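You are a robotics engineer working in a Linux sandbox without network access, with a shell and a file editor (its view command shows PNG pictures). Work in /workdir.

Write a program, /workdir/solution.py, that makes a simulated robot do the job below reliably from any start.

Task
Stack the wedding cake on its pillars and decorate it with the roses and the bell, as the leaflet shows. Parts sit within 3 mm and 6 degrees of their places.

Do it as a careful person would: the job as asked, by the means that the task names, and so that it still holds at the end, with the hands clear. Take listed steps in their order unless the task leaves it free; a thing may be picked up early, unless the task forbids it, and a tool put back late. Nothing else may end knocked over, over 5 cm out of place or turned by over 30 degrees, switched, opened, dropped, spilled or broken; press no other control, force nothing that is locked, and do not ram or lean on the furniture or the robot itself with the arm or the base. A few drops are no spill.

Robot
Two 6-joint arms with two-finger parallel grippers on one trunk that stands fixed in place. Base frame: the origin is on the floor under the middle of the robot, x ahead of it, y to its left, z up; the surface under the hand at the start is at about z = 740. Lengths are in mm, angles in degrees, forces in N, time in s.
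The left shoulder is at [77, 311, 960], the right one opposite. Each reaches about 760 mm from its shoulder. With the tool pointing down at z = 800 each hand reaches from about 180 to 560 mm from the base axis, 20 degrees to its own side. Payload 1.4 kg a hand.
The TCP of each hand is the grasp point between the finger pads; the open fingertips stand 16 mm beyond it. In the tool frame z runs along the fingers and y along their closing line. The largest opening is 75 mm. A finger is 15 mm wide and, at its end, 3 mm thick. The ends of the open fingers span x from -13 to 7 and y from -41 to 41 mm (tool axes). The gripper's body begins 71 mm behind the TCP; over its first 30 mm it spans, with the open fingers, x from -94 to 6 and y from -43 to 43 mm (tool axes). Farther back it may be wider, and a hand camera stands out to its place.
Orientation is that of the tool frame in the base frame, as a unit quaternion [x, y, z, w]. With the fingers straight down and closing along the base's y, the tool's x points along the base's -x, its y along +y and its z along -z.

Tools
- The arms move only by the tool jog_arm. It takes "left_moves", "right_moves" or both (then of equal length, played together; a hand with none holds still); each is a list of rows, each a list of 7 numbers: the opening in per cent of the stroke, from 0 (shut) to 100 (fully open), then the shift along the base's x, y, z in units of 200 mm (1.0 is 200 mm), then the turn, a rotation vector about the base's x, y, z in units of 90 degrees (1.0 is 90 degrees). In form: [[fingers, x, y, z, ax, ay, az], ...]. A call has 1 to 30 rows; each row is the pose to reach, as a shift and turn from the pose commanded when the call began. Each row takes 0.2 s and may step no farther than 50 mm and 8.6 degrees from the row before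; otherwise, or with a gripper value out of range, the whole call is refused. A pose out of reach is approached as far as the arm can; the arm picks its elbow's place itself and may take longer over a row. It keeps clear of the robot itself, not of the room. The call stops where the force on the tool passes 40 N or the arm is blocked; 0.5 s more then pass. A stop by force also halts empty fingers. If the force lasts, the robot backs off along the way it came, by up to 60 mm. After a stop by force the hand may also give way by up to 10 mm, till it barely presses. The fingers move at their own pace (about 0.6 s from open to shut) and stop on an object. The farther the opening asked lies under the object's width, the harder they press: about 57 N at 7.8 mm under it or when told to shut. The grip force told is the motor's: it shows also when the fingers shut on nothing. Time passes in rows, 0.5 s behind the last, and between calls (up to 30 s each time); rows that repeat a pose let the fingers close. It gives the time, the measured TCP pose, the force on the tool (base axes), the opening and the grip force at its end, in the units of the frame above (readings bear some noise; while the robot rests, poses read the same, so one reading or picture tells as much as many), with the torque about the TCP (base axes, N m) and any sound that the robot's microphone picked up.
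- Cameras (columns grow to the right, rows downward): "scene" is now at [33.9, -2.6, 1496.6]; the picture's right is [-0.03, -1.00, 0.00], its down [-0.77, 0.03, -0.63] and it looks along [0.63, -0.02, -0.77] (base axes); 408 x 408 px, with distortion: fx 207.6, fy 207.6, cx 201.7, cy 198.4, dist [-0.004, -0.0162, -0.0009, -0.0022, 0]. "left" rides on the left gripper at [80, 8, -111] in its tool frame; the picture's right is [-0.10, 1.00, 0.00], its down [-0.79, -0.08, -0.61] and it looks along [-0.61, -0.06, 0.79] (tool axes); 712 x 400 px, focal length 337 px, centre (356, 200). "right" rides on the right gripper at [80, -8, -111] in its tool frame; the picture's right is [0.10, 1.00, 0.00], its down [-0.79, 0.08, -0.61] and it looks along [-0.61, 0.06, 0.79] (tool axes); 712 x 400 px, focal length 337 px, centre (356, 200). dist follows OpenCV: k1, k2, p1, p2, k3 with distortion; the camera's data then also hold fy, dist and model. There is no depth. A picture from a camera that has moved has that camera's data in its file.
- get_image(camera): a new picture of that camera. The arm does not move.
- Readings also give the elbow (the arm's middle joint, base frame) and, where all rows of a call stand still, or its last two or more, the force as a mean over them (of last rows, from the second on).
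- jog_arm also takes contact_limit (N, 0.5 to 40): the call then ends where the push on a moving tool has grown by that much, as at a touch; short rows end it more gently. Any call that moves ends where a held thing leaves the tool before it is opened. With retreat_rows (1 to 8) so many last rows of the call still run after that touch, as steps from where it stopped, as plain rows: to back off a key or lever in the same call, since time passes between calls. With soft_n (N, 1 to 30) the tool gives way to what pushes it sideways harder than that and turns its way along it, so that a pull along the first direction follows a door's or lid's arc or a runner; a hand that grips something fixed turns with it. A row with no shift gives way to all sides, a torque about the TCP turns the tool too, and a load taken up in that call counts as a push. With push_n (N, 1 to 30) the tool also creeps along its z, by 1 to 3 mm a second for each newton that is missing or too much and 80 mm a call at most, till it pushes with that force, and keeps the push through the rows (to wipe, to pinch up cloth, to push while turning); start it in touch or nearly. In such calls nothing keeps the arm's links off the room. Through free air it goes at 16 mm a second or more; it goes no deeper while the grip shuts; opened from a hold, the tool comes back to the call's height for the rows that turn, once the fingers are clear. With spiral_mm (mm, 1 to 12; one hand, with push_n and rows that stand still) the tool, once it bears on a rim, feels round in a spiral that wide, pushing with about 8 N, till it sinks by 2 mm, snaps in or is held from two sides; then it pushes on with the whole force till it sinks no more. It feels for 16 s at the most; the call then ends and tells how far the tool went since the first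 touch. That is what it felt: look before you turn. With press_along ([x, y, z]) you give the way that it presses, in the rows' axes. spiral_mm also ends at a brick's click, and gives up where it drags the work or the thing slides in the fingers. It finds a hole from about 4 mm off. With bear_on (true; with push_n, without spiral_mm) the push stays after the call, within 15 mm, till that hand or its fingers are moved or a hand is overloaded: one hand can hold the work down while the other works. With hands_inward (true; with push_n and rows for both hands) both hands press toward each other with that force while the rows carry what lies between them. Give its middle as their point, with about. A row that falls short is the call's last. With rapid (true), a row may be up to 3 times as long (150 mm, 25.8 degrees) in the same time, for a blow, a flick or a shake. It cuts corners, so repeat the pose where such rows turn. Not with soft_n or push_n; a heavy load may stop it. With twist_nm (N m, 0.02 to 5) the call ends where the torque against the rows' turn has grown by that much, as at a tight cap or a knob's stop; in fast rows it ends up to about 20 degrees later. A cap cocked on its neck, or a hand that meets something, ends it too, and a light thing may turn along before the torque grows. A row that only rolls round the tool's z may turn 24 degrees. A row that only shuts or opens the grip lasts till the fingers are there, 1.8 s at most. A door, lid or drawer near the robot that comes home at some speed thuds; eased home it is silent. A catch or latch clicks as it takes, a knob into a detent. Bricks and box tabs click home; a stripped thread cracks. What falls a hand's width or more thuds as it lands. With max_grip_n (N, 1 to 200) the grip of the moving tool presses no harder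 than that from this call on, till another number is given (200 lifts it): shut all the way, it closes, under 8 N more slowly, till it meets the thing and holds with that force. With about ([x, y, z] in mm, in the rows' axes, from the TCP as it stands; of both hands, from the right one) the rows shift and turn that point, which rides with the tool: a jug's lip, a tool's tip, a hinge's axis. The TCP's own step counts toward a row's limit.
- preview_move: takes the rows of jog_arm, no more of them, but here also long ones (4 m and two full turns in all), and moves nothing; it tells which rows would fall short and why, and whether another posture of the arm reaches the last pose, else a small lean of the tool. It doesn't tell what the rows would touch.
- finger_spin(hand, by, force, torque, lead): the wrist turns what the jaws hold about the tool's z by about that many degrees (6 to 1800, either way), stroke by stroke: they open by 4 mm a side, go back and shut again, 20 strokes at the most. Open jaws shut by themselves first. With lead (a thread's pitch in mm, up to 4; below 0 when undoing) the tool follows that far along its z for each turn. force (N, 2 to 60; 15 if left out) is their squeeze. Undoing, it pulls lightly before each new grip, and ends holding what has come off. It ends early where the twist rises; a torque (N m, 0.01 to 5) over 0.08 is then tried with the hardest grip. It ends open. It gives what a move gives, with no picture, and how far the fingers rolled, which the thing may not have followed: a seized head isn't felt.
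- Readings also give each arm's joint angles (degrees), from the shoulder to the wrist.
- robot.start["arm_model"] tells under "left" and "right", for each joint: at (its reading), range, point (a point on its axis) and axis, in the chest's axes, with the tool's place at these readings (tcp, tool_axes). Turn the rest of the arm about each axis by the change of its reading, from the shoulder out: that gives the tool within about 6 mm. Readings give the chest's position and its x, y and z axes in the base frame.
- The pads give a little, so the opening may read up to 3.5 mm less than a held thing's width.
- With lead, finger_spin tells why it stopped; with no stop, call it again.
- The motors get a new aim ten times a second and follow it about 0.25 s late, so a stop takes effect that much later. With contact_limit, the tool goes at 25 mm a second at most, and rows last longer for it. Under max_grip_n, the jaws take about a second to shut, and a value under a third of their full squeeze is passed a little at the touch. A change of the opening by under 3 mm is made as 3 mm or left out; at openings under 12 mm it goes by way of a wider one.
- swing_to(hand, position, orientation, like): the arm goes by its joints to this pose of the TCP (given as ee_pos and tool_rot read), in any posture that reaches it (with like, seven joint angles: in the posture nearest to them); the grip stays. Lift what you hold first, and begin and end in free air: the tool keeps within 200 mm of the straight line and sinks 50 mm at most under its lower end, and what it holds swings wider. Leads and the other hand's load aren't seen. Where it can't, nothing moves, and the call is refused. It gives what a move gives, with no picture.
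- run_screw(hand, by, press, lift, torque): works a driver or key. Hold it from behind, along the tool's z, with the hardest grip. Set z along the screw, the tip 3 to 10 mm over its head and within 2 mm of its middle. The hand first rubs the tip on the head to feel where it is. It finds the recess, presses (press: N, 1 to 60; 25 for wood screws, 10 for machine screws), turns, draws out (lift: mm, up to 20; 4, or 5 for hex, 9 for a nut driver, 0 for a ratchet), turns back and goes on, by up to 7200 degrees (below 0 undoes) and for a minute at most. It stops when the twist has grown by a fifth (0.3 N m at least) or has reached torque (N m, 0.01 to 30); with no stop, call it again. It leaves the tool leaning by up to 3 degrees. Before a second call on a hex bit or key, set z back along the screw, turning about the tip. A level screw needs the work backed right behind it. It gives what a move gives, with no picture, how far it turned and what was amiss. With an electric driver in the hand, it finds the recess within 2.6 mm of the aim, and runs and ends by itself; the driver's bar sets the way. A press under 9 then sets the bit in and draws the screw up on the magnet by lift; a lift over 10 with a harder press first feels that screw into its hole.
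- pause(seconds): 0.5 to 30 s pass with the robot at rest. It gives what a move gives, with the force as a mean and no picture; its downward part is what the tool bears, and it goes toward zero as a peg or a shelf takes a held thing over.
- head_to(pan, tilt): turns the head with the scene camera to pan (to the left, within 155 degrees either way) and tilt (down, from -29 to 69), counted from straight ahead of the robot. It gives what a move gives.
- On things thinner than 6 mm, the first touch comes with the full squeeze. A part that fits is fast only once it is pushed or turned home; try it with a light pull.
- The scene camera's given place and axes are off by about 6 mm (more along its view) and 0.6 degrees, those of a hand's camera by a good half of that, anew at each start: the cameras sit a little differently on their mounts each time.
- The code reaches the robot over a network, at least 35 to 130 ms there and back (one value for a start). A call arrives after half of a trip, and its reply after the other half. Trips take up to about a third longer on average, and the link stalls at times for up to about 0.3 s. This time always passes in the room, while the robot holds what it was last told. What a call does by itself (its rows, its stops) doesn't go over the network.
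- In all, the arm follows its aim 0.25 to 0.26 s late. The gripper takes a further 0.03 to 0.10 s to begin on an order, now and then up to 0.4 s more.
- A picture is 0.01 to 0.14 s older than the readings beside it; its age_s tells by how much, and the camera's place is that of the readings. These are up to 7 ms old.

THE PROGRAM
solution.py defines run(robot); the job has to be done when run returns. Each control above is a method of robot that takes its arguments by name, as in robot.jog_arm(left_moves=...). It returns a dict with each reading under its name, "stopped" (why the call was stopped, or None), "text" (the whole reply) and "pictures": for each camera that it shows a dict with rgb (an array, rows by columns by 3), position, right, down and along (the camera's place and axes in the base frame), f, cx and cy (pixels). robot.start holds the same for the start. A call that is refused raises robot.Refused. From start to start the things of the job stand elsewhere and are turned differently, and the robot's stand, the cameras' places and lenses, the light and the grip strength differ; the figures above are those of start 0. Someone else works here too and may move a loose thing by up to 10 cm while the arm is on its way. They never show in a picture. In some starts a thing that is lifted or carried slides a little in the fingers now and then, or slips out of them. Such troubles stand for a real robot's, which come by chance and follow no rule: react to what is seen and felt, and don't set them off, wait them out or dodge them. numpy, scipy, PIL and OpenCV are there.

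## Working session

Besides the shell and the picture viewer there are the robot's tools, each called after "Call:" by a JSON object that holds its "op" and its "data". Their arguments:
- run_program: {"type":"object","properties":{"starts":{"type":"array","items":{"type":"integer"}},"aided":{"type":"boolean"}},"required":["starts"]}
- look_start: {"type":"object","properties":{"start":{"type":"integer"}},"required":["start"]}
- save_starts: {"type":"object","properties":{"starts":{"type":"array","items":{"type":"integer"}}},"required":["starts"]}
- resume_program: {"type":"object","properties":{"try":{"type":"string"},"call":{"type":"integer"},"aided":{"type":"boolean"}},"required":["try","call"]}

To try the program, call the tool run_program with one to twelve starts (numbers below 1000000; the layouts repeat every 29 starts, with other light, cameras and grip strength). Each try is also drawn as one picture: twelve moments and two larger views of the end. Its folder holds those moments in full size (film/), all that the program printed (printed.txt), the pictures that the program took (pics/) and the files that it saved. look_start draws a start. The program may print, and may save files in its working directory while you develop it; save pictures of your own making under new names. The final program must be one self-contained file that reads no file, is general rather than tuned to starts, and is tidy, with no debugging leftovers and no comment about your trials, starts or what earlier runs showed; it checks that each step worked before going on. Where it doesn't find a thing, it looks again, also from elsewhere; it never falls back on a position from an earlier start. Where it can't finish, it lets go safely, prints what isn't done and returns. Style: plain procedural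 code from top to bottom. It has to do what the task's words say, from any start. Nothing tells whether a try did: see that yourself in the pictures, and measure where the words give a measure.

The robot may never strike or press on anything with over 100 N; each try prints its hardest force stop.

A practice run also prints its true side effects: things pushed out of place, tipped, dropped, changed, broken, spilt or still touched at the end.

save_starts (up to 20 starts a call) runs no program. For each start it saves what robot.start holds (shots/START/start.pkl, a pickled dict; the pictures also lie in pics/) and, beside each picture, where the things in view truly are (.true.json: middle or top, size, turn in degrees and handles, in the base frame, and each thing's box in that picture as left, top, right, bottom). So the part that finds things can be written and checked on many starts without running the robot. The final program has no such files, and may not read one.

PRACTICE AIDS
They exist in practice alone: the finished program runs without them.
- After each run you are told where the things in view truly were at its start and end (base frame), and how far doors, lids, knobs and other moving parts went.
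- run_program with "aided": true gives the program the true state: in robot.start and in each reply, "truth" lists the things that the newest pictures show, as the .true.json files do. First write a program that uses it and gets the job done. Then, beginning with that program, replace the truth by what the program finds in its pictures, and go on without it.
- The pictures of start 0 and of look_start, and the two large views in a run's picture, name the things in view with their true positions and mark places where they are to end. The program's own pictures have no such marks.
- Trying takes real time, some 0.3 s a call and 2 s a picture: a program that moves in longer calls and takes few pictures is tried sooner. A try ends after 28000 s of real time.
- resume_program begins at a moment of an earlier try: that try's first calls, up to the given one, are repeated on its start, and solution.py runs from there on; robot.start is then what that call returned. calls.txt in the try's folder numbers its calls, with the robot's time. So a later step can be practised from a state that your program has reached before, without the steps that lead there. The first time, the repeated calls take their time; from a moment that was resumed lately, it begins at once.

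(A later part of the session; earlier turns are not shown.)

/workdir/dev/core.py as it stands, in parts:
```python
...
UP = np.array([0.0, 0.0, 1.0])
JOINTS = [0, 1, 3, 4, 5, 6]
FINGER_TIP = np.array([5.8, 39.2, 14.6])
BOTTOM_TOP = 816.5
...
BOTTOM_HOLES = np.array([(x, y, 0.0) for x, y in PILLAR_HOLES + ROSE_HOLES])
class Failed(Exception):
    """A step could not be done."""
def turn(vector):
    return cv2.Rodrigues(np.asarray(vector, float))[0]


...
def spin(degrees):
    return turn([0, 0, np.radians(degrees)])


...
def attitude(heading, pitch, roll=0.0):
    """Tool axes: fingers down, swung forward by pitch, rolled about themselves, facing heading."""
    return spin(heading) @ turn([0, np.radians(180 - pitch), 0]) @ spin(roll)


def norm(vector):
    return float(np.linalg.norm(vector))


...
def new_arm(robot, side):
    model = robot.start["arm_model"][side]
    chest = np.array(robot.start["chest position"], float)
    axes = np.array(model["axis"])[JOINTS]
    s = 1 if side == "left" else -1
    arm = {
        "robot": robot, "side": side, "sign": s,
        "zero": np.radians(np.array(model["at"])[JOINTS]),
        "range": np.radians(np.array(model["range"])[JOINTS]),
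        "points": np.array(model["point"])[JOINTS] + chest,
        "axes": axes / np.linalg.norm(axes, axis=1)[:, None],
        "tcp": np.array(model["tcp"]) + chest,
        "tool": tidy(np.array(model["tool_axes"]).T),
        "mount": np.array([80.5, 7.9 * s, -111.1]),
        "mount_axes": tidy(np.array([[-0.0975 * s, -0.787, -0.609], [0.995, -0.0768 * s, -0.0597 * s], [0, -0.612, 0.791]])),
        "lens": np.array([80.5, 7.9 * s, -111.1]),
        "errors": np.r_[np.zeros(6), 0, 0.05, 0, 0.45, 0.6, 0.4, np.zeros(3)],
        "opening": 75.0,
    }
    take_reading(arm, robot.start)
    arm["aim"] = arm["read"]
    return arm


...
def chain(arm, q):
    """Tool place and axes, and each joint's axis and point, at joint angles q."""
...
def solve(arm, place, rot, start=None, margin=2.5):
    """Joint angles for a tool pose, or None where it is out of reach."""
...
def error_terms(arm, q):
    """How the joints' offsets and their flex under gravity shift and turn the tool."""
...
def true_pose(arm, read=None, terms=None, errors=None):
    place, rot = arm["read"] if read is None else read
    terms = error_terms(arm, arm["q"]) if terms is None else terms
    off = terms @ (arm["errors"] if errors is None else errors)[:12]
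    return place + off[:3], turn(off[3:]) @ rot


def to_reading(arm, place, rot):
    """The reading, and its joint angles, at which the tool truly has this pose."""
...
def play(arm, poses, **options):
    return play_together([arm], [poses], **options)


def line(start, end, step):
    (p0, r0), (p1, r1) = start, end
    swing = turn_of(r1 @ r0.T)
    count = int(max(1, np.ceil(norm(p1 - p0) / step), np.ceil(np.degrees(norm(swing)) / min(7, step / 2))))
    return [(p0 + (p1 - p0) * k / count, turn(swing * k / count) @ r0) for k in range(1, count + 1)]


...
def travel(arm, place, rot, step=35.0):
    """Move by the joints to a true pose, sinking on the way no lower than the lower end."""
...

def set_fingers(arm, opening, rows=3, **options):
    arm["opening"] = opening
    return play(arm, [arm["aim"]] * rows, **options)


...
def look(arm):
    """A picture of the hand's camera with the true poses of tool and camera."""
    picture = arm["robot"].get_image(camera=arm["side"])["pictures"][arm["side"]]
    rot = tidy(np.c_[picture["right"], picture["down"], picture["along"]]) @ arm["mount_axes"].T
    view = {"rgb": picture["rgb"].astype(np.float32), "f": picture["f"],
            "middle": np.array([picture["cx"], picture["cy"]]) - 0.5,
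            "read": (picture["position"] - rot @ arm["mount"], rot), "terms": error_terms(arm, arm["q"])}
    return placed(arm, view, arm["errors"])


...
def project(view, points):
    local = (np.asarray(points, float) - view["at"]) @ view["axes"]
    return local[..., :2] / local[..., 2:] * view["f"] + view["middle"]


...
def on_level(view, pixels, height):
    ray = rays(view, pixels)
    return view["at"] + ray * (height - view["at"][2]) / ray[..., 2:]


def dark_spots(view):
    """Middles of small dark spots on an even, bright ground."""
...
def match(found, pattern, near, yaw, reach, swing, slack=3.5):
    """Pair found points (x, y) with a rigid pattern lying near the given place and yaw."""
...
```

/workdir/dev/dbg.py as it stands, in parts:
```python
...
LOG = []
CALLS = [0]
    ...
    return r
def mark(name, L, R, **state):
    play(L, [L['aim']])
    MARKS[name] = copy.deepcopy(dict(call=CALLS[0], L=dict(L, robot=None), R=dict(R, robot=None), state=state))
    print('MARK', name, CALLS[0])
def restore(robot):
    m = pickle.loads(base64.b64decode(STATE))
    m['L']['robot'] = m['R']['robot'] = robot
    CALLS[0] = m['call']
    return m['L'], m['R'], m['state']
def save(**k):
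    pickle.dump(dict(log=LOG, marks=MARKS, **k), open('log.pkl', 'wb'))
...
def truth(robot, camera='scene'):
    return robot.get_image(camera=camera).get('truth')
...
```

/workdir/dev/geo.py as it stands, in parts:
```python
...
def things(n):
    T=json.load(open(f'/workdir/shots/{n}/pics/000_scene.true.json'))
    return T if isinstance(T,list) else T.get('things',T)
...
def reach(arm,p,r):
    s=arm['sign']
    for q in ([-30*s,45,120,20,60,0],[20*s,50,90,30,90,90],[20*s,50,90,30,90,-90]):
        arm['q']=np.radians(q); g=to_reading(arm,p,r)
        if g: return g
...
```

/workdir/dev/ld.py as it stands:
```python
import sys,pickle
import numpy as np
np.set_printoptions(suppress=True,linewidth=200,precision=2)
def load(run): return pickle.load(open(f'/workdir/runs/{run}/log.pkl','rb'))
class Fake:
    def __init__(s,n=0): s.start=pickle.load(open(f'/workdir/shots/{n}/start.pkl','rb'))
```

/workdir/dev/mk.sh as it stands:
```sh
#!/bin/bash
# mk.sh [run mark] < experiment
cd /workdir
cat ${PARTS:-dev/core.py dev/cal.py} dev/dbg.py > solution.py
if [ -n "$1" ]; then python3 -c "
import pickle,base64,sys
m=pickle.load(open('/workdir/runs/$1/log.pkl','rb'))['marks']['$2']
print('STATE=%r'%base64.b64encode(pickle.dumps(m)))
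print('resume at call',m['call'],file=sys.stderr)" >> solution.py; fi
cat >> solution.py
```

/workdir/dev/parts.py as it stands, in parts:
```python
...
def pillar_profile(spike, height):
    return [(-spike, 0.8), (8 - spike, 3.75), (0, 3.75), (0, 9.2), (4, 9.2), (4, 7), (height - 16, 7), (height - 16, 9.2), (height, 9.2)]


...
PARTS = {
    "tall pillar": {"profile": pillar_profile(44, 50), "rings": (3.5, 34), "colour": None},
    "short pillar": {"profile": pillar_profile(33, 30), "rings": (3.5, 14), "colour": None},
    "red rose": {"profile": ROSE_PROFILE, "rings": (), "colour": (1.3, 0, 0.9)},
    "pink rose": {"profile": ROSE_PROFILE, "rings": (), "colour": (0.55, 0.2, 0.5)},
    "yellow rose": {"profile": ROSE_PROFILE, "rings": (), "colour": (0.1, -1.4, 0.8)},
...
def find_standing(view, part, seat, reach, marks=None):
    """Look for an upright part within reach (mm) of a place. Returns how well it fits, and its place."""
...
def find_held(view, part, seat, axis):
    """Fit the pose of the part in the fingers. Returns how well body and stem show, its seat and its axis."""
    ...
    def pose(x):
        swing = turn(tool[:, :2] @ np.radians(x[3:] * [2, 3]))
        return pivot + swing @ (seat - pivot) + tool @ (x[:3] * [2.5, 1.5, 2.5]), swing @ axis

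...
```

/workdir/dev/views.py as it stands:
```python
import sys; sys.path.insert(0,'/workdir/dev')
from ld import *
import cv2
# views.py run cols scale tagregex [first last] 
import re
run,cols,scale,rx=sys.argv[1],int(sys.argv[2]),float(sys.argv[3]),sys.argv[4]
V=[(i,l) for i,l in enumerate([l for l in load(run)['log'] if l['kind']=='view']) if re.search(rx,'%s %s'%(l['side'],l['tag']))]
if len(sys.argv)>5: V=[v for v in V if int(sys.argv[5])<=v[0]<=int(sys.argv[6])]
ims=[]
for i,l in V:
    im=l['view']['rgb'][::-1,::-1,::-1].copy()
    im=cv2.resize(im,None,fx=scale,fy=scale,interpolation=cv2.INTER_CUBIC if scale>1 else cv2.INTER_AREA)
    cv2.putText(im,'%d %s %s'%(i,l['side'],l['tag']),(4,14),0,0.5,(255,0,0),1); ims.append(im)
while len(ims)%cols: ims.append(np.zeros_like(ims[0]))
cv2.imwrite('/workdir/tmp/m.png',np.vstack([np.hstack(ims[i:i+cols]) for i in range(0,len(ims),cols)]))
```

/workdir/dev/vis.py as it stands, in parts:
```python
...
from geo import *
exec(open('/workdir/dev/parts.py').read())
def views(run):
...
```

View /workdir/tmp/m.png

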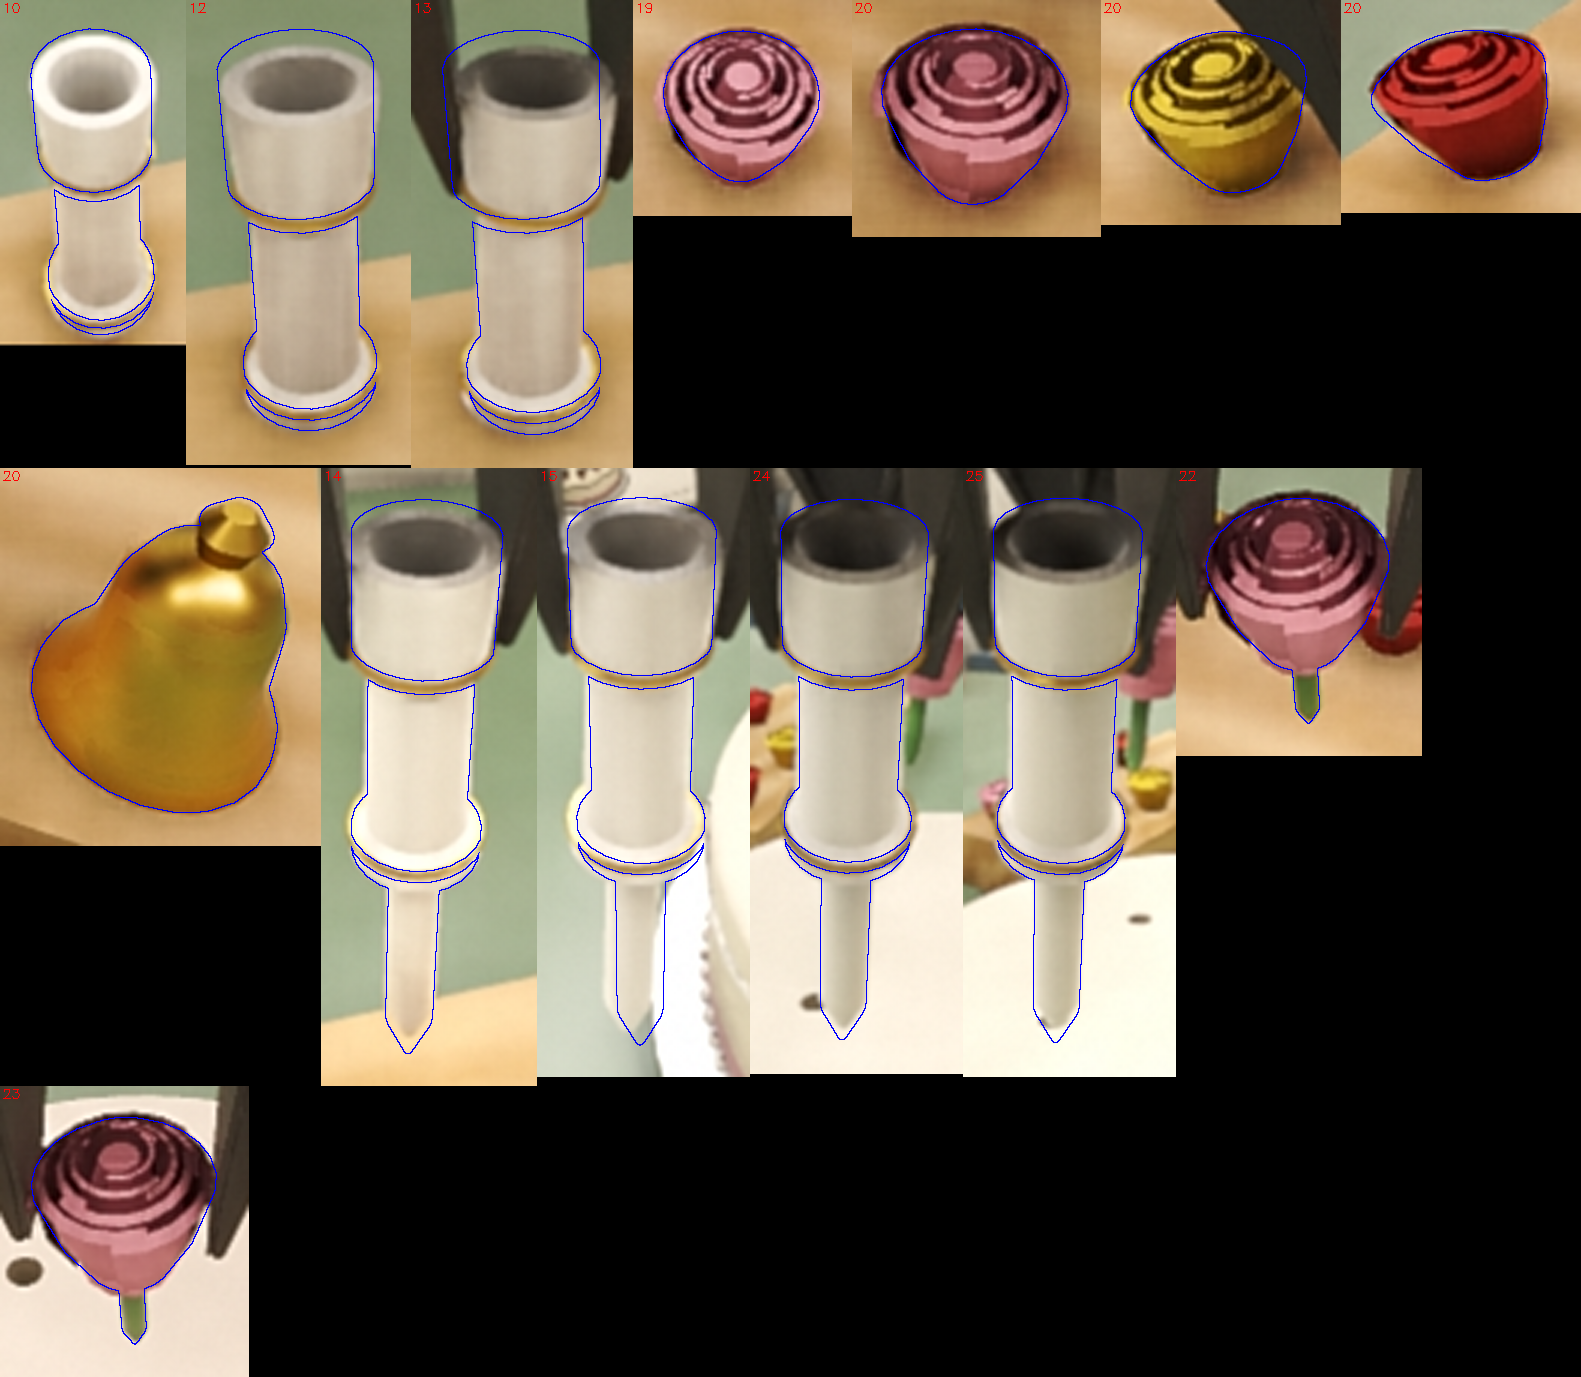

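```bash
cd /workdir; python3 - <<'E'
s=open('dev/core.py').read()
s=s.replace('''def set_fingers(''','''def guided(arm, poses, load=None):
    """Aims that bring the tool through true poses in spite of the joints' friction and of a load (force, point in the tool)."""
    start = solve(arm, *arm["read"], margin=-5)
    last, aims = start, []
    for place, rot in poses:
        goal = to_reading(arm, place, rot)
        if goal is None:
            raise Failed("the %s arm cannot reach %s" % (arm["side"], np.round(place)))
        q = goal[2]
        lead = FRICTION * np.clip((q - last) / np.radians(0.02) + (q - start) / np.radians(5), -1, 1)
        if load is not None:
            _, _, axes, points = chain(arm, q)
            lead += np.cross(axes, place + rot @ load[1] - points) @ load[0] / 1000 / STIFFNESS
        last = q
        aims += line(aims[-1] if aims else arm["aim"], chain(arm, q + lead)[:2], 45)
    return aims + aims[-1:]


def glide(arm, place, rot, step=10.0, load=None):
    """Straight, exact move to a true pose. Returns what is left of the way."""
    play(arm, guided(arm, line(true_pose(arm), (place, rot), step), load))
    return place - true_pose(arm)[0]


def set_fingers(''')
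s=s.replace('''FINGER_TIP =''','''FRICTION = np.radians([0.19, 0.34, 0.3, 0.28, 0.22, 0.2])
STIFFNESS = np.array([80.0, 80, 80, 10, 10, 10])
FINGER_TIP =''')
s=s.replace('''"opening": 75.0,''','''"opening": 75.0, "white": np.ones(3, np.float32),''')
s=s.replace('''"f": picture["f"],''','''"f": picture["f"], "white": arm["white"],''')
open('dev/core.py','w').write(s)
s=open('dev/parts.py').read()
s=s.replace("(-spike, 0.8), (8 - spike, 3.75)","(1 - spike, 1.3), (8 - spike, 3.75)")
open('dev/parts.py','w').write(s)
E
cat > dev/peg.py <<'E'


# ---------------------------------------------------------------- planting pillars, roses and the bell

def find_holes(view, tier, reach):
    """The tier with its place and yaw fitted to the holes that the picture shows, or None."""
    spots = dark_spots(view)
    pairing = match(on_level(view, spots, tier["top"][2]), tier["holes"], tier["top"], tier["yaw"], reach, 10) if len(spots) > 1 else None
    if not pairing:
        return None
    seen, which = np.array(pairing[0]).T

    def misfit(x):
        holes = tier["holes"][which] @ spin(tier["yaw"] + x[3]).T + tier["top"] + x[:3]
        return np.r_[(project(view, holes) - spots[seen]).ravel() / 0.4, x / [reach, reach, 2, 3]]

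    x = least_squares(misfit, np.zeros(4), loss="soft_l1").x
    return dict(tier, top=tier["top"] + x[:3], yaw=tier["yaw"] + x[3], seen=len(seen))


def hole_of(tier, k):
    return tier["top"] + spin(tier["yaw"]) @ tier["holes"][k]


def upright(rot, axis):
    """The tool's axes nearest to rot at which a part with this axis in the tool stands upright."""
    return turn(np.cross(rot @ axis, UP)) @ rot
E
PARTS="dev/core.py dev/cal.py dev/parts.py dev/peg.py" dev/mk.sh 010_start0 ready <<'E'
def experiment(robot):
    L,R,S=restore(robot); print(S)
    L['white']=np.float32([1.03,1,0.95]); R['white']=np.float32([1.06,1,0.97])
    tier=dict(top=S['cake'],yaw=S['yaw'],holes=BOTTOM_HOLES)
    arm=L; part=PARTS['tall pillar']
    def T(near):
        ts=[t for t in truth(robot,'left')+truth(robot,'scene') if t['name']=='tall pillar']
        t=min(ts,key=lambda t:norm(np.array(t['centre'])-near)); print('    truth',t['centre'],t['tilt'],t['foot_top_z'])
    for k,(seat,off) in enumerate([((599,255,790),0),((606,204,790),2.5),((593,307,790),4)]):
        seat=np.array(seat,float); rot=attitude(0,25); arm['opening']=44
        travel(arm,seat+[0,0,130],rot)
        for h in (85,60,42):
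            print('left',glide(arm,seat+h*UP,rot,20))
            v=look(arm,'rack'); s,seat=find_standing(v,part,seat,15); print(round(s,2),seat)
        set_fingers(arm,0,rows=7,max_grip_n=20)
        p,r=true_pose(arm); loc=r.T@(seat-p); ax=r.T@UP; print('w',arm['width'],loc)
        print('left',glide(arm,p+62*UP,r,10))
        def fit(tag):
            nonlocal loc,ax
            v=look(arm,tag); p,r=v['tool']
            s,se,a=find_held(v,part,p+r@loc,r@ax); loc,ax=r.T@(se-p),r.T@a
            print(tag,np.round(s,2),'loc',loc,'ax',ax*57.3,'tip',se-43*a,project(v,se-43*a)); return v
        fit('held'); T(p)
        def goal(h,o=0):
            r=upright(rot,ax); return hole_of(tier,k)+[0,o,h]-r@(loc-43*ax),r
        travel(arm,p+150*UP,rot); travel(arm,*goal(70))
        for h in (30,10,10):
            print('left',glide(arm,*goal(h,off)))
            v=fit('over'); t=find_holes(v,tier,15)
            if t: tier=t; print('tier',t['top'],t['yaw'],t['seen'],'hole',hole_of(t,k))
        T(hole_of(tier,k))
        for h in (2,-6,-14,-30,-43):
            left=glide(arm,*goal(h,off),step=4); print('h',h,'left',left,'F',arm['force']); look(arm,'in')
            if left[2]<-6 and h>-20: break
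        T(hole_of(tier,k))
        if h==-43:
            for f in (2,4):
                left=glide(arm,*goal(h,off),load=(-f*UP,loc)); print('f',f,'left',left,'F',arm['force']); T(hole_of(tier,k))
            glide(arm,*true_pose(arm))
            set_fingers(arm,40)
        p,r=true_pose(arm); glide(arm,p+60*UP,r); look(arm,'after'); T(hole_of(tier,k))
E
```

```text
resume at call 32
```

Call:
{"op": "resume_program", "data": {"try": "010_start0", "call": 32, "aided": true}}

```text
start 0: the program crashed; ended at 59 s after 12 calls; force stops 0; side effects: wc tall1 is still touched; picture: runs/017_start0/film.png
truly, at the start (base frame, mm): bottom tier middle [407.0, -27.0, 778.0], turned -91.0 degrees; middle tier middle [357.0, 212.0, 773.0], turned -93.0 degrees; top tier middle [365.0, -219.0, 768.0], turned -110.0 degrees; bell topper middle [486.0, -406.0, 778.0], turned -105.0 degrees; tall pillar middle [593.0, 307.0, 793.0], turned -83.0 degrees; short pillar middle [539.0, 300.0, 788.0], turned -83.0 degrees; tall pillar middle [599.0, 255.0, 793.0], turned -83.0 degrees; short pillar middle [546.0, 248.0, 788.0], turned -83.0 degrees; tall pillar middle [606.0, 204.0, 793.0], turned -83.0 degrees; short pillar middle [552.0, 197.0, 788.0], turned -83.0 degrees; tall pillar middle [612.0, 152.0, 793.0], turned -83.0 degrees; short pillar middle [559.0, 145.0, 788.0], turned -83.0 degrees; rose pick middle [575.0, -306.0, 770.0], turned -105.0 degrees; rose pick middle [502.0, -348.0, 770.0], turned -105.0 degrees; rose pick middle [533.0, -232.0, 770.0], turned -105.0 degrees; rose pick middle [560.0, -364.0, 770.0], turned -105.0 degrees
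truly, at the end (base frame, mm): bottom tier middle [407.0, -27.0, 778.0], turned -91.0 degrees; middle tier middle [357.0, 212.0, 773.0], turned -93.0 degrees; top tier middle [365.0, -219.0, 768.0], turned -110.0 degrees; tall pillar middle [592.0, 307.0, 793.0], turned -83.0 degrees; short pillar middle [539.0, 300.0, 788.0], turned -83.0 degrees; tall pillar middle [599.0, 257.0, 853.0], turned -82.0 degrees; short pillar middle [546.0, 249.0, 788.0], turned -83.0 degrees; tall pillar middle [606.0, 204.0, 793.0], turned -83.0 degrees; short pillar middle [552.0, 197.0, 788.0], turned -83.0 degrees; tall pillar middle [613.0, 152.0, 793.0], turned -83.0 degrees; short pillar middle [559.0, 145.0, 788.0], turned -83.0 degrees; pillar rack middle [576.0, 226.0, 765.0], turned -83.0 degrees
{'c': array([356.44, 215.81,   0.  ]), 'cy': np.float64(-3.206618536340231), 'cake': array([408.76, -26.88, 816.5 ]), 'yaw': np.float64(-0.9263743664540036)}
left [ 0.09 -0.8   4.34]
0.53 [593.16 260.64 790.  ]
left [1.08 0.34 2.45]
0.56 [592.34 262.88 790.  ]
left [ 2.3  -2.08  2.71]
0.36 [590.91 262.86 790.  ]
w 18.2 [15.94 -1.93 35.92]
left [0.55 0.16 1.89]
held [0.28 0.56] loc [15.97 -0.99 35.6 ] ax [-24.03   0.96 -52.01] tip [590.3  263.58 807.36] [339.9   43.45]
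    truth [599.0, 257.0, 853.0] 3 [806.0, 901.0]
Traceback (most recent call last):
  File "solution.py", line 576, in run
    try: experiment(Counted(robot))
         ~~~~~~~~~~^^^^^^^^^^^^^^^^
  File "solution.py", line 604, in experiment
    travel(arm,p+150*UP,rot); travel(arm,*goal(70))
    ~~~~~~^^^^^^^^^^^^^^^^^^
  File "solution.py", line 184, in travel
    raise Failed("the %s arm cannot reach %s" % (arm["side"], np.round(place)))
<run_path>.Failed: the left arm cannot reach [590. 265. 979.]
```

```bash
cd /workdir; cat > tmp/a.py <<'E'
exec(open('/workdir/dev/vis.py').read())
print('max z by x (y=250), pitch')
for p in (10,15,20,25,30,35,40,45):
    row=[]
    for x in (250,300,350,400,450,500,550,600,650,700,740):
        zs=[z for z in range(790,1120,10) if reach(L,np.array([x,250.,z]),attitude(0,p))]
        row.append('%4d-%4d'%(zs[0],zs[-1]) if zs else '    -    ')
    print(p,' '.join(row))
print('y=-45')
for p in (10,15,20,25,30,35,40,45):
    row=[]
    for x in (250,300,350,400,450,500,550,600,650,700,740):
        zs=[z for z in range(790,1120,10) if reach(L,np.array([x,-45.,z]),attitude(-np.degrees(np.arctan2(345,x-60)),p))]
        row.append('%4d-%4d'%(zs[0],zs[-1]) if zs else '    -    ')
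    print(p,' '.join(row))
for n in range(20):
    ps=[t['centre'] for t in things(n) if t['name']=='tall pillar']; rs=[t['centre'] for t in things(n) if t['name'] in('rose pick','bell topper')]
    print(n,max(round(np.hypot(p[0]-60,p[1]-300)) for p in ps),max([round(np.hypot(p[0]-60,p[1]+300)) for p in rs]+[0]),end=' | ')
E
python3 tmp/a.py
```

```text
max z by x (y=250), pitch
10  790-1050  790-1060  790-1060  790-1040  790-1020  790- 980  790- 910     -         -         -         -    
15  790-1070  790-1080  790-1080  790-1070  790-1050  790-1010  790- 960  790- 830     -         -         -    
20  790-1090  790-1100  790-1100  790-1090  790-1080  790-1050  790-1000  790- 900     -         -         -    
25  790-1100  790-1110  790-1110  790-1110  790-1100  790-1080  790-1030  790- 950  790- 790     -         -    
30  790-1110  790-1110  790-1110  790-1110  790-1110  790-1100  790-1060  790- 990  790- 890     -         -    
35  800-1110  790-1110  790-1110  790-1110  790-1110  790-1110  790-1090  790-1030  790- 950     -         -    
40  820-1110  790-1110  790-1110  790-1110  790-1110  790-1110  790-1110  790-1070  790- 990  790- 860     -    
45  850-1110  790-1110  790-1110  790-1110  790-1110  790-1110  790-1110  790-1100  790-1030  790- 930     -    
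y=-45
10  790-1020  790-1000  790- 970  790- 930  790- 830     -         -         -         -         -         -    
15  790-1050  790-1030  790-1010  790- 970  790- 900     -         -         -         -         -         -    
20  790-1080  790-1060  790-1040  790-1010  790- 950  790- 850     -         -         -         -         -    
25  790-1100  790-1090  790-1070  790-1040  790- 990  790- 920     -         -         -         -         -    
30  790-1110  790-1110  790-1100  790-1070  790-1030  790- 960  790- 860     -         -         -         -    
35  790-1110  790-1110  790-1110  790-1100  790-1060  790-1010  790- 930     -         -         -         -    
40  790-1110  790-1110  790-1110  790-1110  790-1090  790-1050  790- 980  790- 870     -         -         -    
45  790-1110  790-1110  790-1110  790-1110  790-1110  790-1080  790-1020  790- 940     -         -         -    
0 571 515 | 1 558 485 | 2 603 475 | 3 507 484 | 4 621 468 | 5 638 490 | 6 653 482 | 7 529 474 | 8 528 470 | 9 537 504 | 10 567 531 | 11 515 505 | 12 557 483 | 13 525 480 | 14 502 532 | 15 578 480 | 16 557 498 | 17 592 478 | 18 650 488 | 19 532 474 | 
```

```bash
cd /workdir; python3 - <<'E'
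s=open('dev/core.py').read()
s=s.replace("lead = FRICTION * np.clip(","lead = arm[\"sag\"] + FRICTION * np.clip(")
s=s.replace('''    play(arm, guided(arm, line(true_pose(arm), (place, rot), step), load))
    return place - true_pose(arm)[0]
''','''    play(arm, guided(arm, line(true_pose(arm), (place, rot), step), load))
    if load is None:
        short = to_reading(arm, place, rot)[2] - solve(arm, *arm["read"], margin=-5)
        arm["sag"] = np.clip(arm["sag"] + 0.6 * short, -2 * FRICTION, 2 * FRICTION)
    return place - true_pose(arm)[0]
''')
s=s.replace('''"opening": 75.0,''','''"opening": 75.0, "sag": np.zeros(6),''')
open('dev/core.py','w').write(s)
s=open('dev/dbg.py').read()
s=s.replace("def mark(",'''_glide = glide
def glide(arm, place, rot, step=10.0, load=None):
    q0 = solve(arm, *arm['read'], margin=-5); sag = arm['sag']
    r = _glide(arm, place, rot, step, load)
    LOG.append(dict(kind='glide', side=arm['side'], q0=q0, goal=to_reading(arm, place, rot)[2], cmd=solve(arm, *arm['aim'], margin=-5), q=solve(arm, *arm['read'], margin=-5), sag=sag, left=r, load=load, step=step, terms=error_terms(arm, arm['q'])))
    return r
def mark(''',1)
s=s.replace("    CALLS[0] = m['call']\n","    CALLS[0] = m['call']\n    for a in (m['L'], m['R']): a.setdefault('sag', np.zeros(6)); a.setdefault('white', np.float32([1.03,1,0.95] if a['sign']>0 else [1.06,1,0.97]))\n")
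open('dev/dbg.py','w').write(s)
E
PARTS="dev/core.py dev/cal.py dev/parts.py dev/peg.py" dev/mk.sh 010_start0 ready <<'E'
def experiment(robot):
    L,R,S=restore(robot)
    tier=dict(top=S['cake'],yaw=S['yaw'],holes=BOTTOM_HOLES)
    arm=L; part=PARTS['tall pillar']
    def T(near):
        ts=[t for t in truth(robot,'left')+truth(robot,'scene') if t['name']=='tall pillar']
        t=min(ts,key=lambda t:norm(np.array(t['centre'])-near)); print('    truth',t['centre'],t['tilt'],t['foot_top_z'])
    for k,(seat,off,pitch,gh) in enumerate([((599,255,790),0,30,34),((606,204,790),2.5,42,26),((593,307,790),4,36,20)]):
        seat=np.array(seat,float); rot=attitude(-5,pitch); arm['opening']=44
        travel(arm,seat+[-30,0,130],rot)
        for h in (85,60,gh):
            l=glide(arm,seat+h*UP,rot,20)
            v=look(arm,'rack'); s,seat=find_standing(v,part,seat,15); print('left',l,round(s,2),seat)
        set_fingers(arm,0,rows=7,max_grip_n=20)
        p,r=true_pose(arm); loc=r.T@(seat-p); ax=r.T@UP; print('w',arm['width'],loc)
        print('left',glide(arm,p+62*UP,r,10))
        def fit(tag):
            nonlocal loc,ax
            v=look(arm,tag); p,r=v['tool']
            s,se,a=find_held(v,part,p+r@loc,r@ax); loc,ax=r.T@(se-p),r.T@a
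            print(tag,np.round(s,2),'loc',loc,'ax',ax*57.3,'tip',se-43*a,project(v,se-43*a)); return v
        fit('held'); T(p)
        def goal(h,o=0):
            r=upright(rot,ax); return hole_of(tier,k)+[0,o,h]-r@(loc-43*ax),r
        travel(arm,p+[-40,0,130],rot); rot=attitude(-40,pitch); travel(arm,*goal(65))
        for h in (30,10,10):
            l=glide(arm,*goal(h,off))
            v=fit('over'); t=find_holes(v,tier,15)
            if t: tier=t; print('left',l,'tier',t['top'],t['yaw'],t['seen'],'hole',hole_of(t,k))
        T(hole_of(tier,k))
        for h in (2,-6,-14,-30,-43):
            left=glide(arm,*goal(h,off),step=4,load=(0*UP,loc)); print('h',h,'left',left,'F',arm['force']); look(arm,'in')
            if left[2]<-8 and h>-20: break
        T(hole_of(tier,k))
        if h==-43:
            for f in (2,4):
                left=glide(arm,*goal(h,off),load=(-f*UP,loc)); print('f',f,'left',left,'F',arm['force']); T(hole_of(tier,k))
            glide(arm,*true_pose(arm),load=(0*UP,loc))
            set_fingers(arm,40)
        p,r=true_pose(arm); glide(arm,p+60*UP,r); look(arm,'after'); T(hole_of(tier,k))
E
```

```text
resume at call 32
```

Call:
{"op": "resume_program", "data": {"try": "010_start0", "call": 32, "aided": true}}

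```text
start 0: the program ran to its end; ended at 123 s after 90 calls; force stops 0; side effects: wc tall0 is still touched; picture: runs/018_start0/film.png
truly, at the start (base frame, mm): bottom tier middle [407.0, -27.0, 778.0], turned -91.0 degrees; middle tier middle [357.0, 212.0, 773.0], turned -93.0 degrees; top tier middle [365.0, -219.0, 768.0], turned -110.0 degrees; bell topper middle [486.0, -406.0, 778.0], turned -105.0 degrees; tall pillar middle [593.0, 307.0, 793.0], turned -83.0 degrees; short pillar middle [539.0, 300.0, 788.0], turned -83.0 degrees; tall pillar middle [599.0, 255.0, 793.0], turned -83.0 degrees; short pillar middle [546.0, 248.0, 788.0], turned -83.0 degrees; tall pillar middle [606.0, 204.0, 793.0], turned -83.0 degrees; short pillar middle [552.0, 197.0, 788.0], turned -83.0 degrees; tall pillar middle [612.0, 152.0, 793.0], turned -83.0 degrees; short pillar middle [559.0, 145.0, 788.0], turned -83.0 degrees; rose pick middle [575.0, -306.0, 770.0], turned -105.0 degrees; rose pick middle [502.0, -348.0, 770.0], turned -105.0 degrees; rose pick middle [533.0, -232.0, 770.0], turned -105.0 degrees; rose pick middle [560.0, -364.0, 770.0], turned -105.0 degrees
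truly, at the end (base frame, mm): bottom tier middle [407.0, -27.0, 778.0], turned -91.0 degrees; middle tier middle [357.0, 212.0, 773.0], turned -93.0 degrees; top tier middle [365.0, -219.0, 768.0], turned -110.0 degrees; bell topper middle [486.0, -406.0, 778.0], turned -105.0 degrees; tall pillar middle [474.0, 72.0, 989.0], turned -100.0 degrees; short pillar middle [539.0, 300.0, 788.0], turned -83.0 degrees; tall pillar middle [420.0, 19.0, 826.0], turned -77.0 degrees; short pillar middle [546.0, 249.0, 788.0], turned -83.0 degrees; tall pillar middle [535.0, 110.0, 749.0], turned 92.0 degrees; short pillar middle [552.0, 197.0, 788.0], turned -83.0 degrees; tall pillar middle [612.0, 152.0, 793.0], turned -83.0 degrees; short pillar middle [559.0, 145.0, 788.0], turned -83.0 degrees; rose pick middle [575.0, -306.0, 770.0], turned -105.0 degrees; rose pick middle [502.0, -348.0, 770.0], turned -105.0 degrees; rose pick middle [533.0, -232.0, 770.0], turned -105.0 degrees; rose pick middle [560.0, -364.0, 770.0], turned -105.0 degrees
 [-28.18   2.16 -49.85] tip [468.87  40.26 876.74] [335.53  37.07]
STOP fell short
over [0.32 0.55] loc [18.12 -1.03 27.04] ax [-28.38   2.23 -49.73] tip [468.83  40.31 876.55] [335.51  36.65]
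STOP fell short
over [0.32 0.53] loc [17.85 -1.04 27.49] ax [-28.36   2.43 -49.73] tip [469.01  39.91 876.31] [335.27  37.12]
    truth [472.0, 35.0, 919.0] 1 [872.0, 967.0]
STOP fell short
h 2 left [-28.   -35.95 -58.22] F [ 2.2 -1.4  0.1]
    truth [472.0, 35.0, 919.0] 1 [872.0, 967.0]
    truth [472.0, 34.0, 974.0] 1 [926.0, 1021.0]
left [1.19 1.9  1.96] 0.36 [599.79 211.04 790.  ]
left [ 0.82 -0.08  2.44] 0.4 [597.28 211.74 790.  ]
left [-0.14 -0.12  0.38] 0.12 [669.61 224.33 790.  ]
w 17.1 [-36.04  19.23  66.26]
left [1.04 0.94 1.95]
held [-0.    0.77] loc [-44.77  12.65  61.96] ax [-35.1    3.   -45.19] tip [675.01 214.52 815.47] [370.19 121.13]
    truth [605.0, 205.0, 852.0] 2 [805.0, 900.0]
STOP fell short
STOP fell short
over [0.11 0.73] loc [-49.78   2.48  58.97] ax [-33.97   4.73 -45.9 ] tip [562.14  55.81 889.69] [353.19 132.81]
STOP fell short
over [0.21 0.49] loc [-49.1   -4.43  57.43] ax [-33.85   7.1  -45.68] tip [557.54  48.26 890.4 ] [339.59 134.38]
STOP fell short
over [0.22 0.48] loc [-49.24  -5.03  57.44] ax [-33.62   6.97 -45.87] tip [557.68  47.67 890.49] [338.89 134.78]
    truth [420.0, 19.0, 826.0] 90 [812.0, 840.0]
STOP fell short
h 2 left [-101.64  -90.71  -67.29] F [ 5.4 -3.2  1. ]
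    truth [420.0, 19.0, 826.0] 90 [812.0, 840.0]
    truth [420.0, 19.0, 826.0] 90 [812.0, 840.0]
left [-0.63 -0.37 -5.38] 0.38 [586.17 313.45 790.  ]
left [1.21 0.53 0.73] 0.53 [583.6  315.34 790.  ]
left [ 0.99 -0.41  0.37] 0.12 [607.81 328.89 790.  ]
w 16.2 [-8.8  15.25 28.88]
left [ 0.43 -0.02  1.72]
held [0.07 0.51] loc [-1.93  6.76 34.17] ax [-35.18   0.7  -45.22] tip [603.47 320.07 798.98] [357.76  65.65]
    truth [592.0, 308.0, 853.0] 2 [806.0, 900.0]
STOP fell short
STOP fell short
over [0.16 0.28] loc [-1.92 -0.42 33.97] ax [-36.02   2.04 -44.51] tip [487.85  68.88 875.13] [341.13  66.41]
STOP fell short
over [0.12 0.53] loc [ 2.7  -0.82 30.8 ] ax [-40.08   1.76 -40.91] tip [479.09  72.94 875.31] [338.31  53.35]
STOP fell short
over [0.14 0.56] loc [ 3.95  0.16 29.77] ax [-41.29   2.87 -39.63] tip [476.54  74.45 875.64] [337.86  49.56]
    truth [420.0, 19.0, 826.0] 90 [812.0, 840.0]
STOP fell short
h 2 left [-109.32 -121.59  -59.61] F [ 2.3 -1.1 -0.8]
    truth [420.0, 19.0, 826.0] 90 [812.0, 840.0]
    truth [420.0, 19.0, 826.0] 90 [812.0, 840.0]
```

```bash
cd /workdir; cat runs/018_start0/printed.txt | head -70
```

```text
left [-0.67 -1.6  -0.38] 0.47 [593.55 263.42 790.  ]
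left [ 1.23 -0.37  2.32] 0.54 [591.73 263.17 790.  ]
left [-0.65  0.75 -0.48] 0.29 [589.33 261.2  790.  ]
w 17.4 [18.63 -1.68 26.7 ]
left [ 0.64 -0.23  1.88]
held [0.27 0.61] loc [18.77 -1.16 26.39] ax [-28.81   1.45 -49.51] tip [588.54 261.91 807.24] [336.13  34.68]
    truth [598.0, 257.0, 853.0] 3 [805.0, 900.0]
STOP fell short
STOP fell short
over [0.31 0.53] loc [18.12 -1.09 26.82] ax [-28.18   2.16 -49.85] tip [468.87  40.26 876.74] [335.53  37.07]
STOP fell short
over [0.32 0.55] loc [18.12 -1.03 27.04] ax [-28.38   2.23 -49.73] tip [468.83  40.31 876.55] [335.51  36.65]
STOP fell short
over [0.32 0.53] loc [17.85 -1.04 27.49] ax [-28.36   2.43 -49.73] tip [469.01  39.91 876.31] [335.27  37.12]
    truth [472.0, 35.0, 919.0] 1 [872.0, 967.0]
STOP fell short
h 2 left [-28.   -35.95 -58.22] F [ 2.2 -1.4  0.1]
    truth [472.0, 35.0, 919.0] 1 [872.0, 967.0]
    truth [472.0, 34.0, 974.0] 1 [926.0, 1021.0]
left [1.19 1.9  1.96] 0.36 [599.79 211.04 790.  ]
left [ 0.82 -0.08  2.44] 0.4 [597.28 211.74 790.  ]
left [-0.14 -0.12  0.38] 0.12 [669.61 224.33 790.  ]
w 17.1 [-36.04  19.23  66.26]
left [1.04 0.94 1.95]
held [-0.    0.77] loc [-44.77  12.65  61.96] ax [-35.1    3.   -45.19] tip [675.01 214.52 815.47] [370.19 121.13]
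    truth [605.0, 205.0, 852.0] 2 [805.0, 900.0]
STOP fell short
STOP fell short
over [0.11 0.73] loc [-49.78   2.48  58.97] ax [-33.97   4.73 -45.9 ] tip [562.14  55.81 889.69] [353.19 132.81]
STOP fell short
over [0.21 0.49] loc [-49.1   -4.43  57.43] ax [-33.85   7.1  -45.68] tip [557.54  48.26 890.4 ] [339.59 134.38]
STOP fell short
over [0.22 0.48] loc [-49.24  -5.03  57.44] ax [-33.62   6.97 -45.87] tip [557.68  47.67 890.49] [338.89 134.78]
    truth [420.0, 19.0, 826.0] 90 [812.0, 840.0]
STOP fell short
h 2 left [-101.64  -90.71  -67.29] F [ 5.4 -3.2  1. ]
    truth [420.0, 19.0, 826.0] 90 [812.0, 840.0]
    truth [420.0, 19.0, 826.0] 90 [812.0, 840.0]
left [-0.63 -0.37 -5.38] 0.38 [586.17 313.45 790.  ]
left [1.21 0.53 0.73] 0.53 [583.6  315.34 790.  ]
left [ 0.99 -0.41  0.37] 0.12 [607.81 328.89 790.  ]
w 16.2 [-8.8  15.25 28.88]
left [ 0.43 -0.02  1.72]
held [0.07 0.51] loc [-1.93  6.76 34.17] ax [-35.18   0.7  -45.22] tip [603.47 320.07 798.98] [357.76  65.65]
    truth [592.0, 308.0, 853.0] 2 [806.0, 900.0]
STOP fell short
STOP fell short
over [0.16 0.28] loc [-1.92 -0.42 33.97] ax [-36.02   2.04 -44.51] tip [487.85  68.88 875.13] [341.13  66.41]
STOP fell short
over [0.12 0.53] loc [ 2.7  -0.82 30.8 ] ax [-40.08   1.76 -40.91] tip [479.09  72.94 875.31] [338.31  53.35]
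STOP fell short
over [0.14 0.56] loc [ 3.95  0.16 29.77] ax [-41.29   2.87 -39.63] tip [476.54  74.45 875.64] [337.86  49.56]
    truth [420.0, 19.0, 826.0] 90 [812.0, 840.0]
STOP fell short
h 2 left [-109.32 -121.59  -59.61] F [ 2.3 -1.1 -0.8]
    truth [420.0, 19.0, 826.0] 90 [812.0, 840.0]
    truth [420.0, 19.0, 826.0] 90 [812.0, 840.0]
```

```bash
cd /workdir; sed -n 40,52p runs/018_start0/calls.txt | cut -c1-400; python3 - <<'E'
exec(open('/workdir/dev/vis.py').read())
lg=load('018_start0')['log']
for l in [l for l in lg if l['kind']=='play'][:14]:
    qa=solve(L,*l['aim'],l['q'],margin=-50)
    print(l['call'],l['stop'],l['aim'][0],l['read'][0],np.degrees(l['q']).round(),np.degrees(qa).round() if qa is not None else None)
print(np.degrees(L['range']))
E
python3 dev/views.py 018_start0 3 0.7 . 0 14
```

```text
40 56.3 s jog_arm
41 58.5 s jog_arm
42 58.7 s get_image
43 59.1 s get_image
44 59.3 s get_image
45 60.7 s jog_arm
46 63.0 s jog_arm
47 63.9 s jog_arm
48 64.0 s get_image
49 65.1 s jog_arm
50 65.2 s get_image
51 66.3 s jog_arm
52 66.5 s get_image
33 None [571.8  250.28 926.66] [571.5 251.4 928.6] [ 6. 36. 72. 40. 90. -1.] [ 6. 36. 72. 40. 90. -1.]
34 None [604.67 251.97 881.73] [603.  251.4 883.2] [ 5. 45. 67. 36. 90. -1.] [ 5. 45. 67. 36. 90. -1.]
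36 None [596.11 258.87 852.79] [596.  258.7 855.3] [ 4. 45. 73. 31. 89. -2.] [ 4. 45. 73. 30. 90. -2.]
38 None [594.96 255.87 828.17] [596.3 257.3 832.2] [ 5. 46. 76. 26. 90. -2.] [ 5. 47. 77. 25. 90. -2.]
40 None [594.96 255.87 828.17] [596.2 257.4 830.2] [ 5. 46. 77. 25. 90. -2.] [ 5. 47. 77. 25. 90. -2.]
41 None [596.46 256.9  896.85] [594.9 257.7 890.1] [ 5. 43. 69. 37. 90. -2.] [ 5. 42. 69. 37. 90. -2.]
45 None [554.79 258.07 958.56] [555.7 259.3 954.3] [ 5. 32. 73. 45. 90. -2.] [ 5. 31. 73. 45. 90. -2.]
46 fell short [443.95  -1.55 962.68] [471.2  34.5 958.6] [33. 29. 75. 44. 90. -3.] [39. 29. 75. 44. 91. -4.]
47 fell short [443.49  -2.86 925.21] [471.2  34.5 958.5] [33. 29. 75. 44. 90. -3.] [39. 30. 82. 36. 91. -4.]
49 fell short [440.96  -3.23 901.54] [471.1  34.5 958.5] [33. 29. 75. 44. 90. -3.] [40. 31. 86. 33. 92. -4.]
51 fell short [440.23  -2.48 895.81] [471.1  34.5 958.5] [33. 29. 75. 44. 90. -3.] [40. 32. 86. 32. 92. -4.]
55 fell short [439.71  -2.12 888.12] [471.1  34.5 958.5] [33. 29. 75. 44. 90. -3.] [40. 32. 87. 31. 92. -4.]
59 None [ 470.9    32.7  1008.84] [ 470.8   33.2 1012.5] [34. 32. 59. 59. 90. -4.] [34. 32. 59. 59. 91. -4.]
63 None [578.08 198.9  927.39] [577.2 196.8 927.9] [12. 29. 88. 20. 95.  3.] [12. 29. 88. 19. 95.  4.]
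[[-148.  173.]
 [ -88.  118.]
 [   2.  175.]
 [ -88.   88.]
 [   2.  178.]
 [-118.  118.]]
```

View /workdir/tmp/m.png

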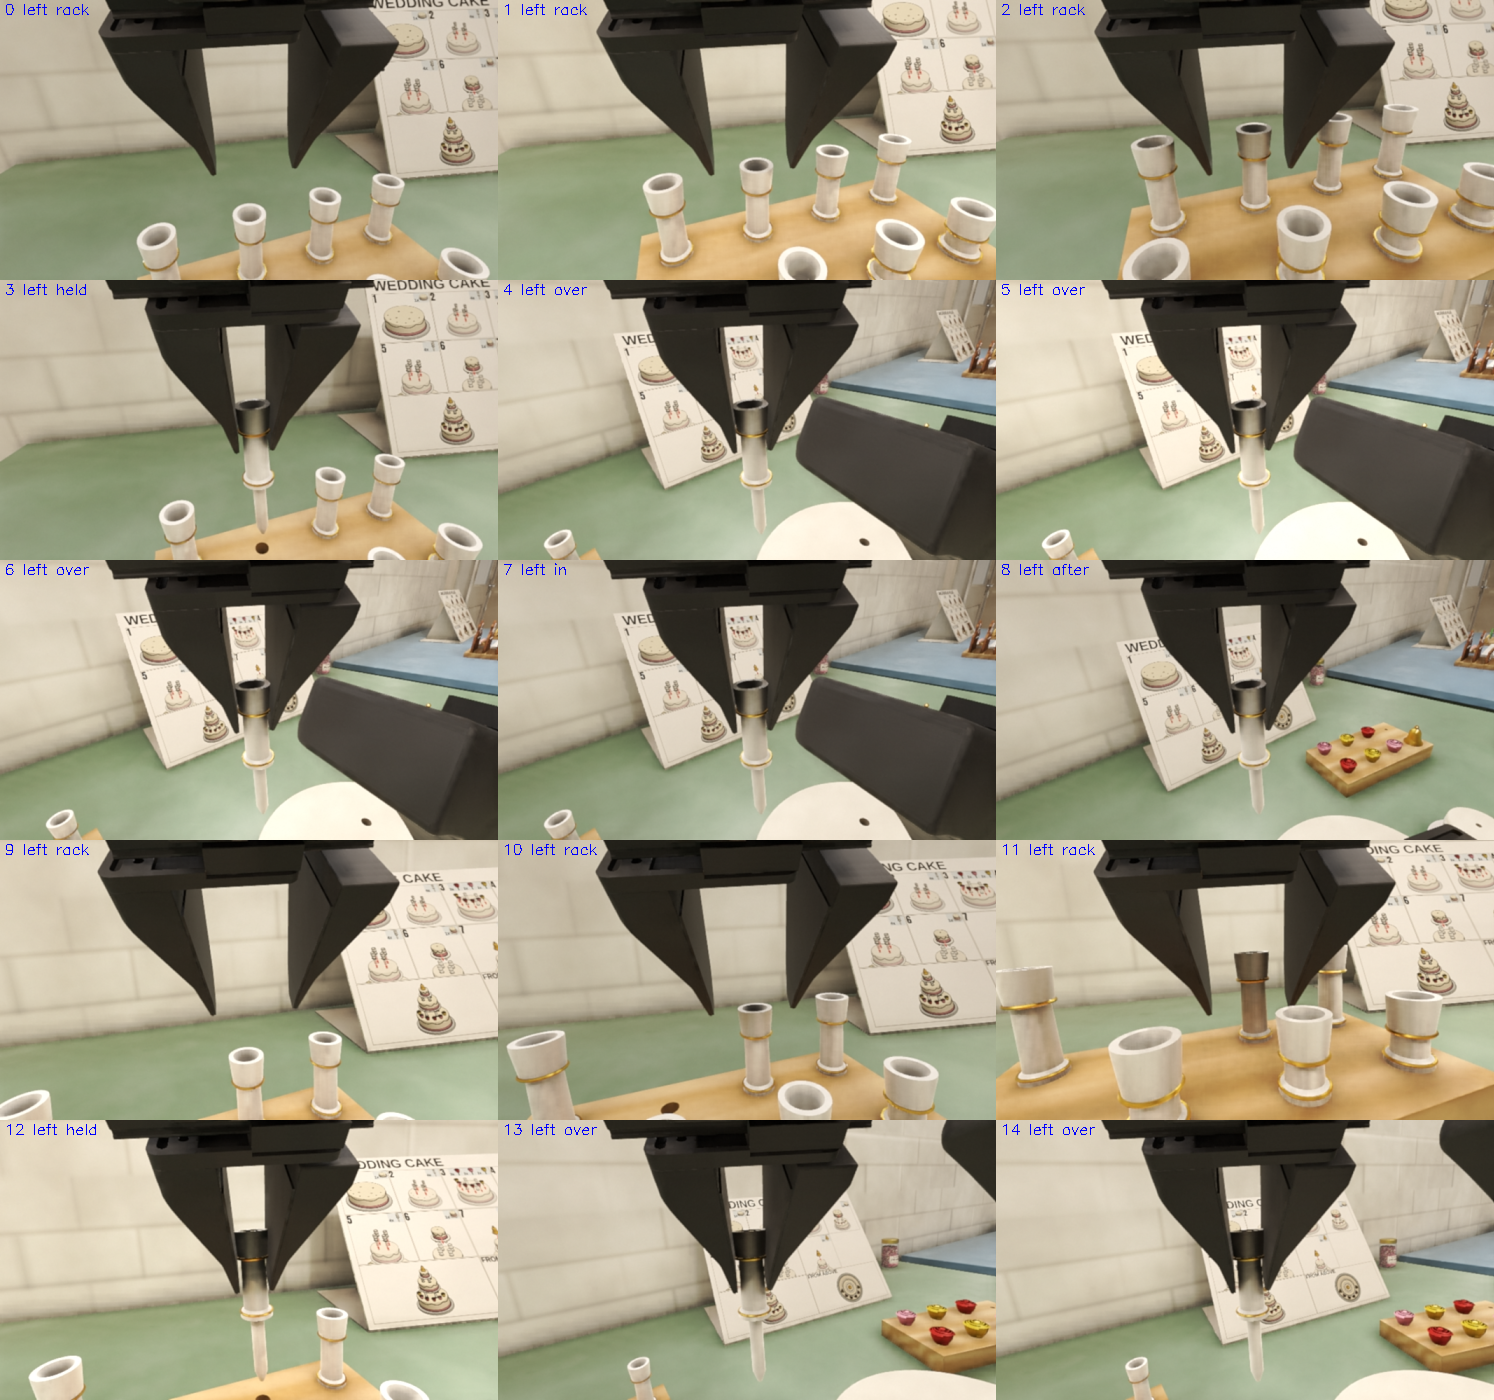

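```bash
cd /workdir; python3 - <<'E'
s=open('solution.py').read()
s=s.replace("    arm=L; part=","    travel(R,true_pose(R)[0]+[0,0,60],attitude(60,30)); travel(R,[300,-350,1000],attitude(0,10))\n    arm=L; part=")
s=s.replace("v=look(arm,'rack'); s,seat=find_standing(v,part,seat,15); print('left',l,round(s,2),seat)","if h>50: v=look(arm,'rack'); s,seat=find_standing(v,part,seat,15); print('left',l,round(s,2),seat)")
s=s.replace("((606,204,790),2.5,42,26),((593,307,790),4,36,20)","((606,204,790),2.5,42,26),((593,307,790),4,36,34)")
open('solution.py','w').write(s)
E
```

```text
(no output)
```

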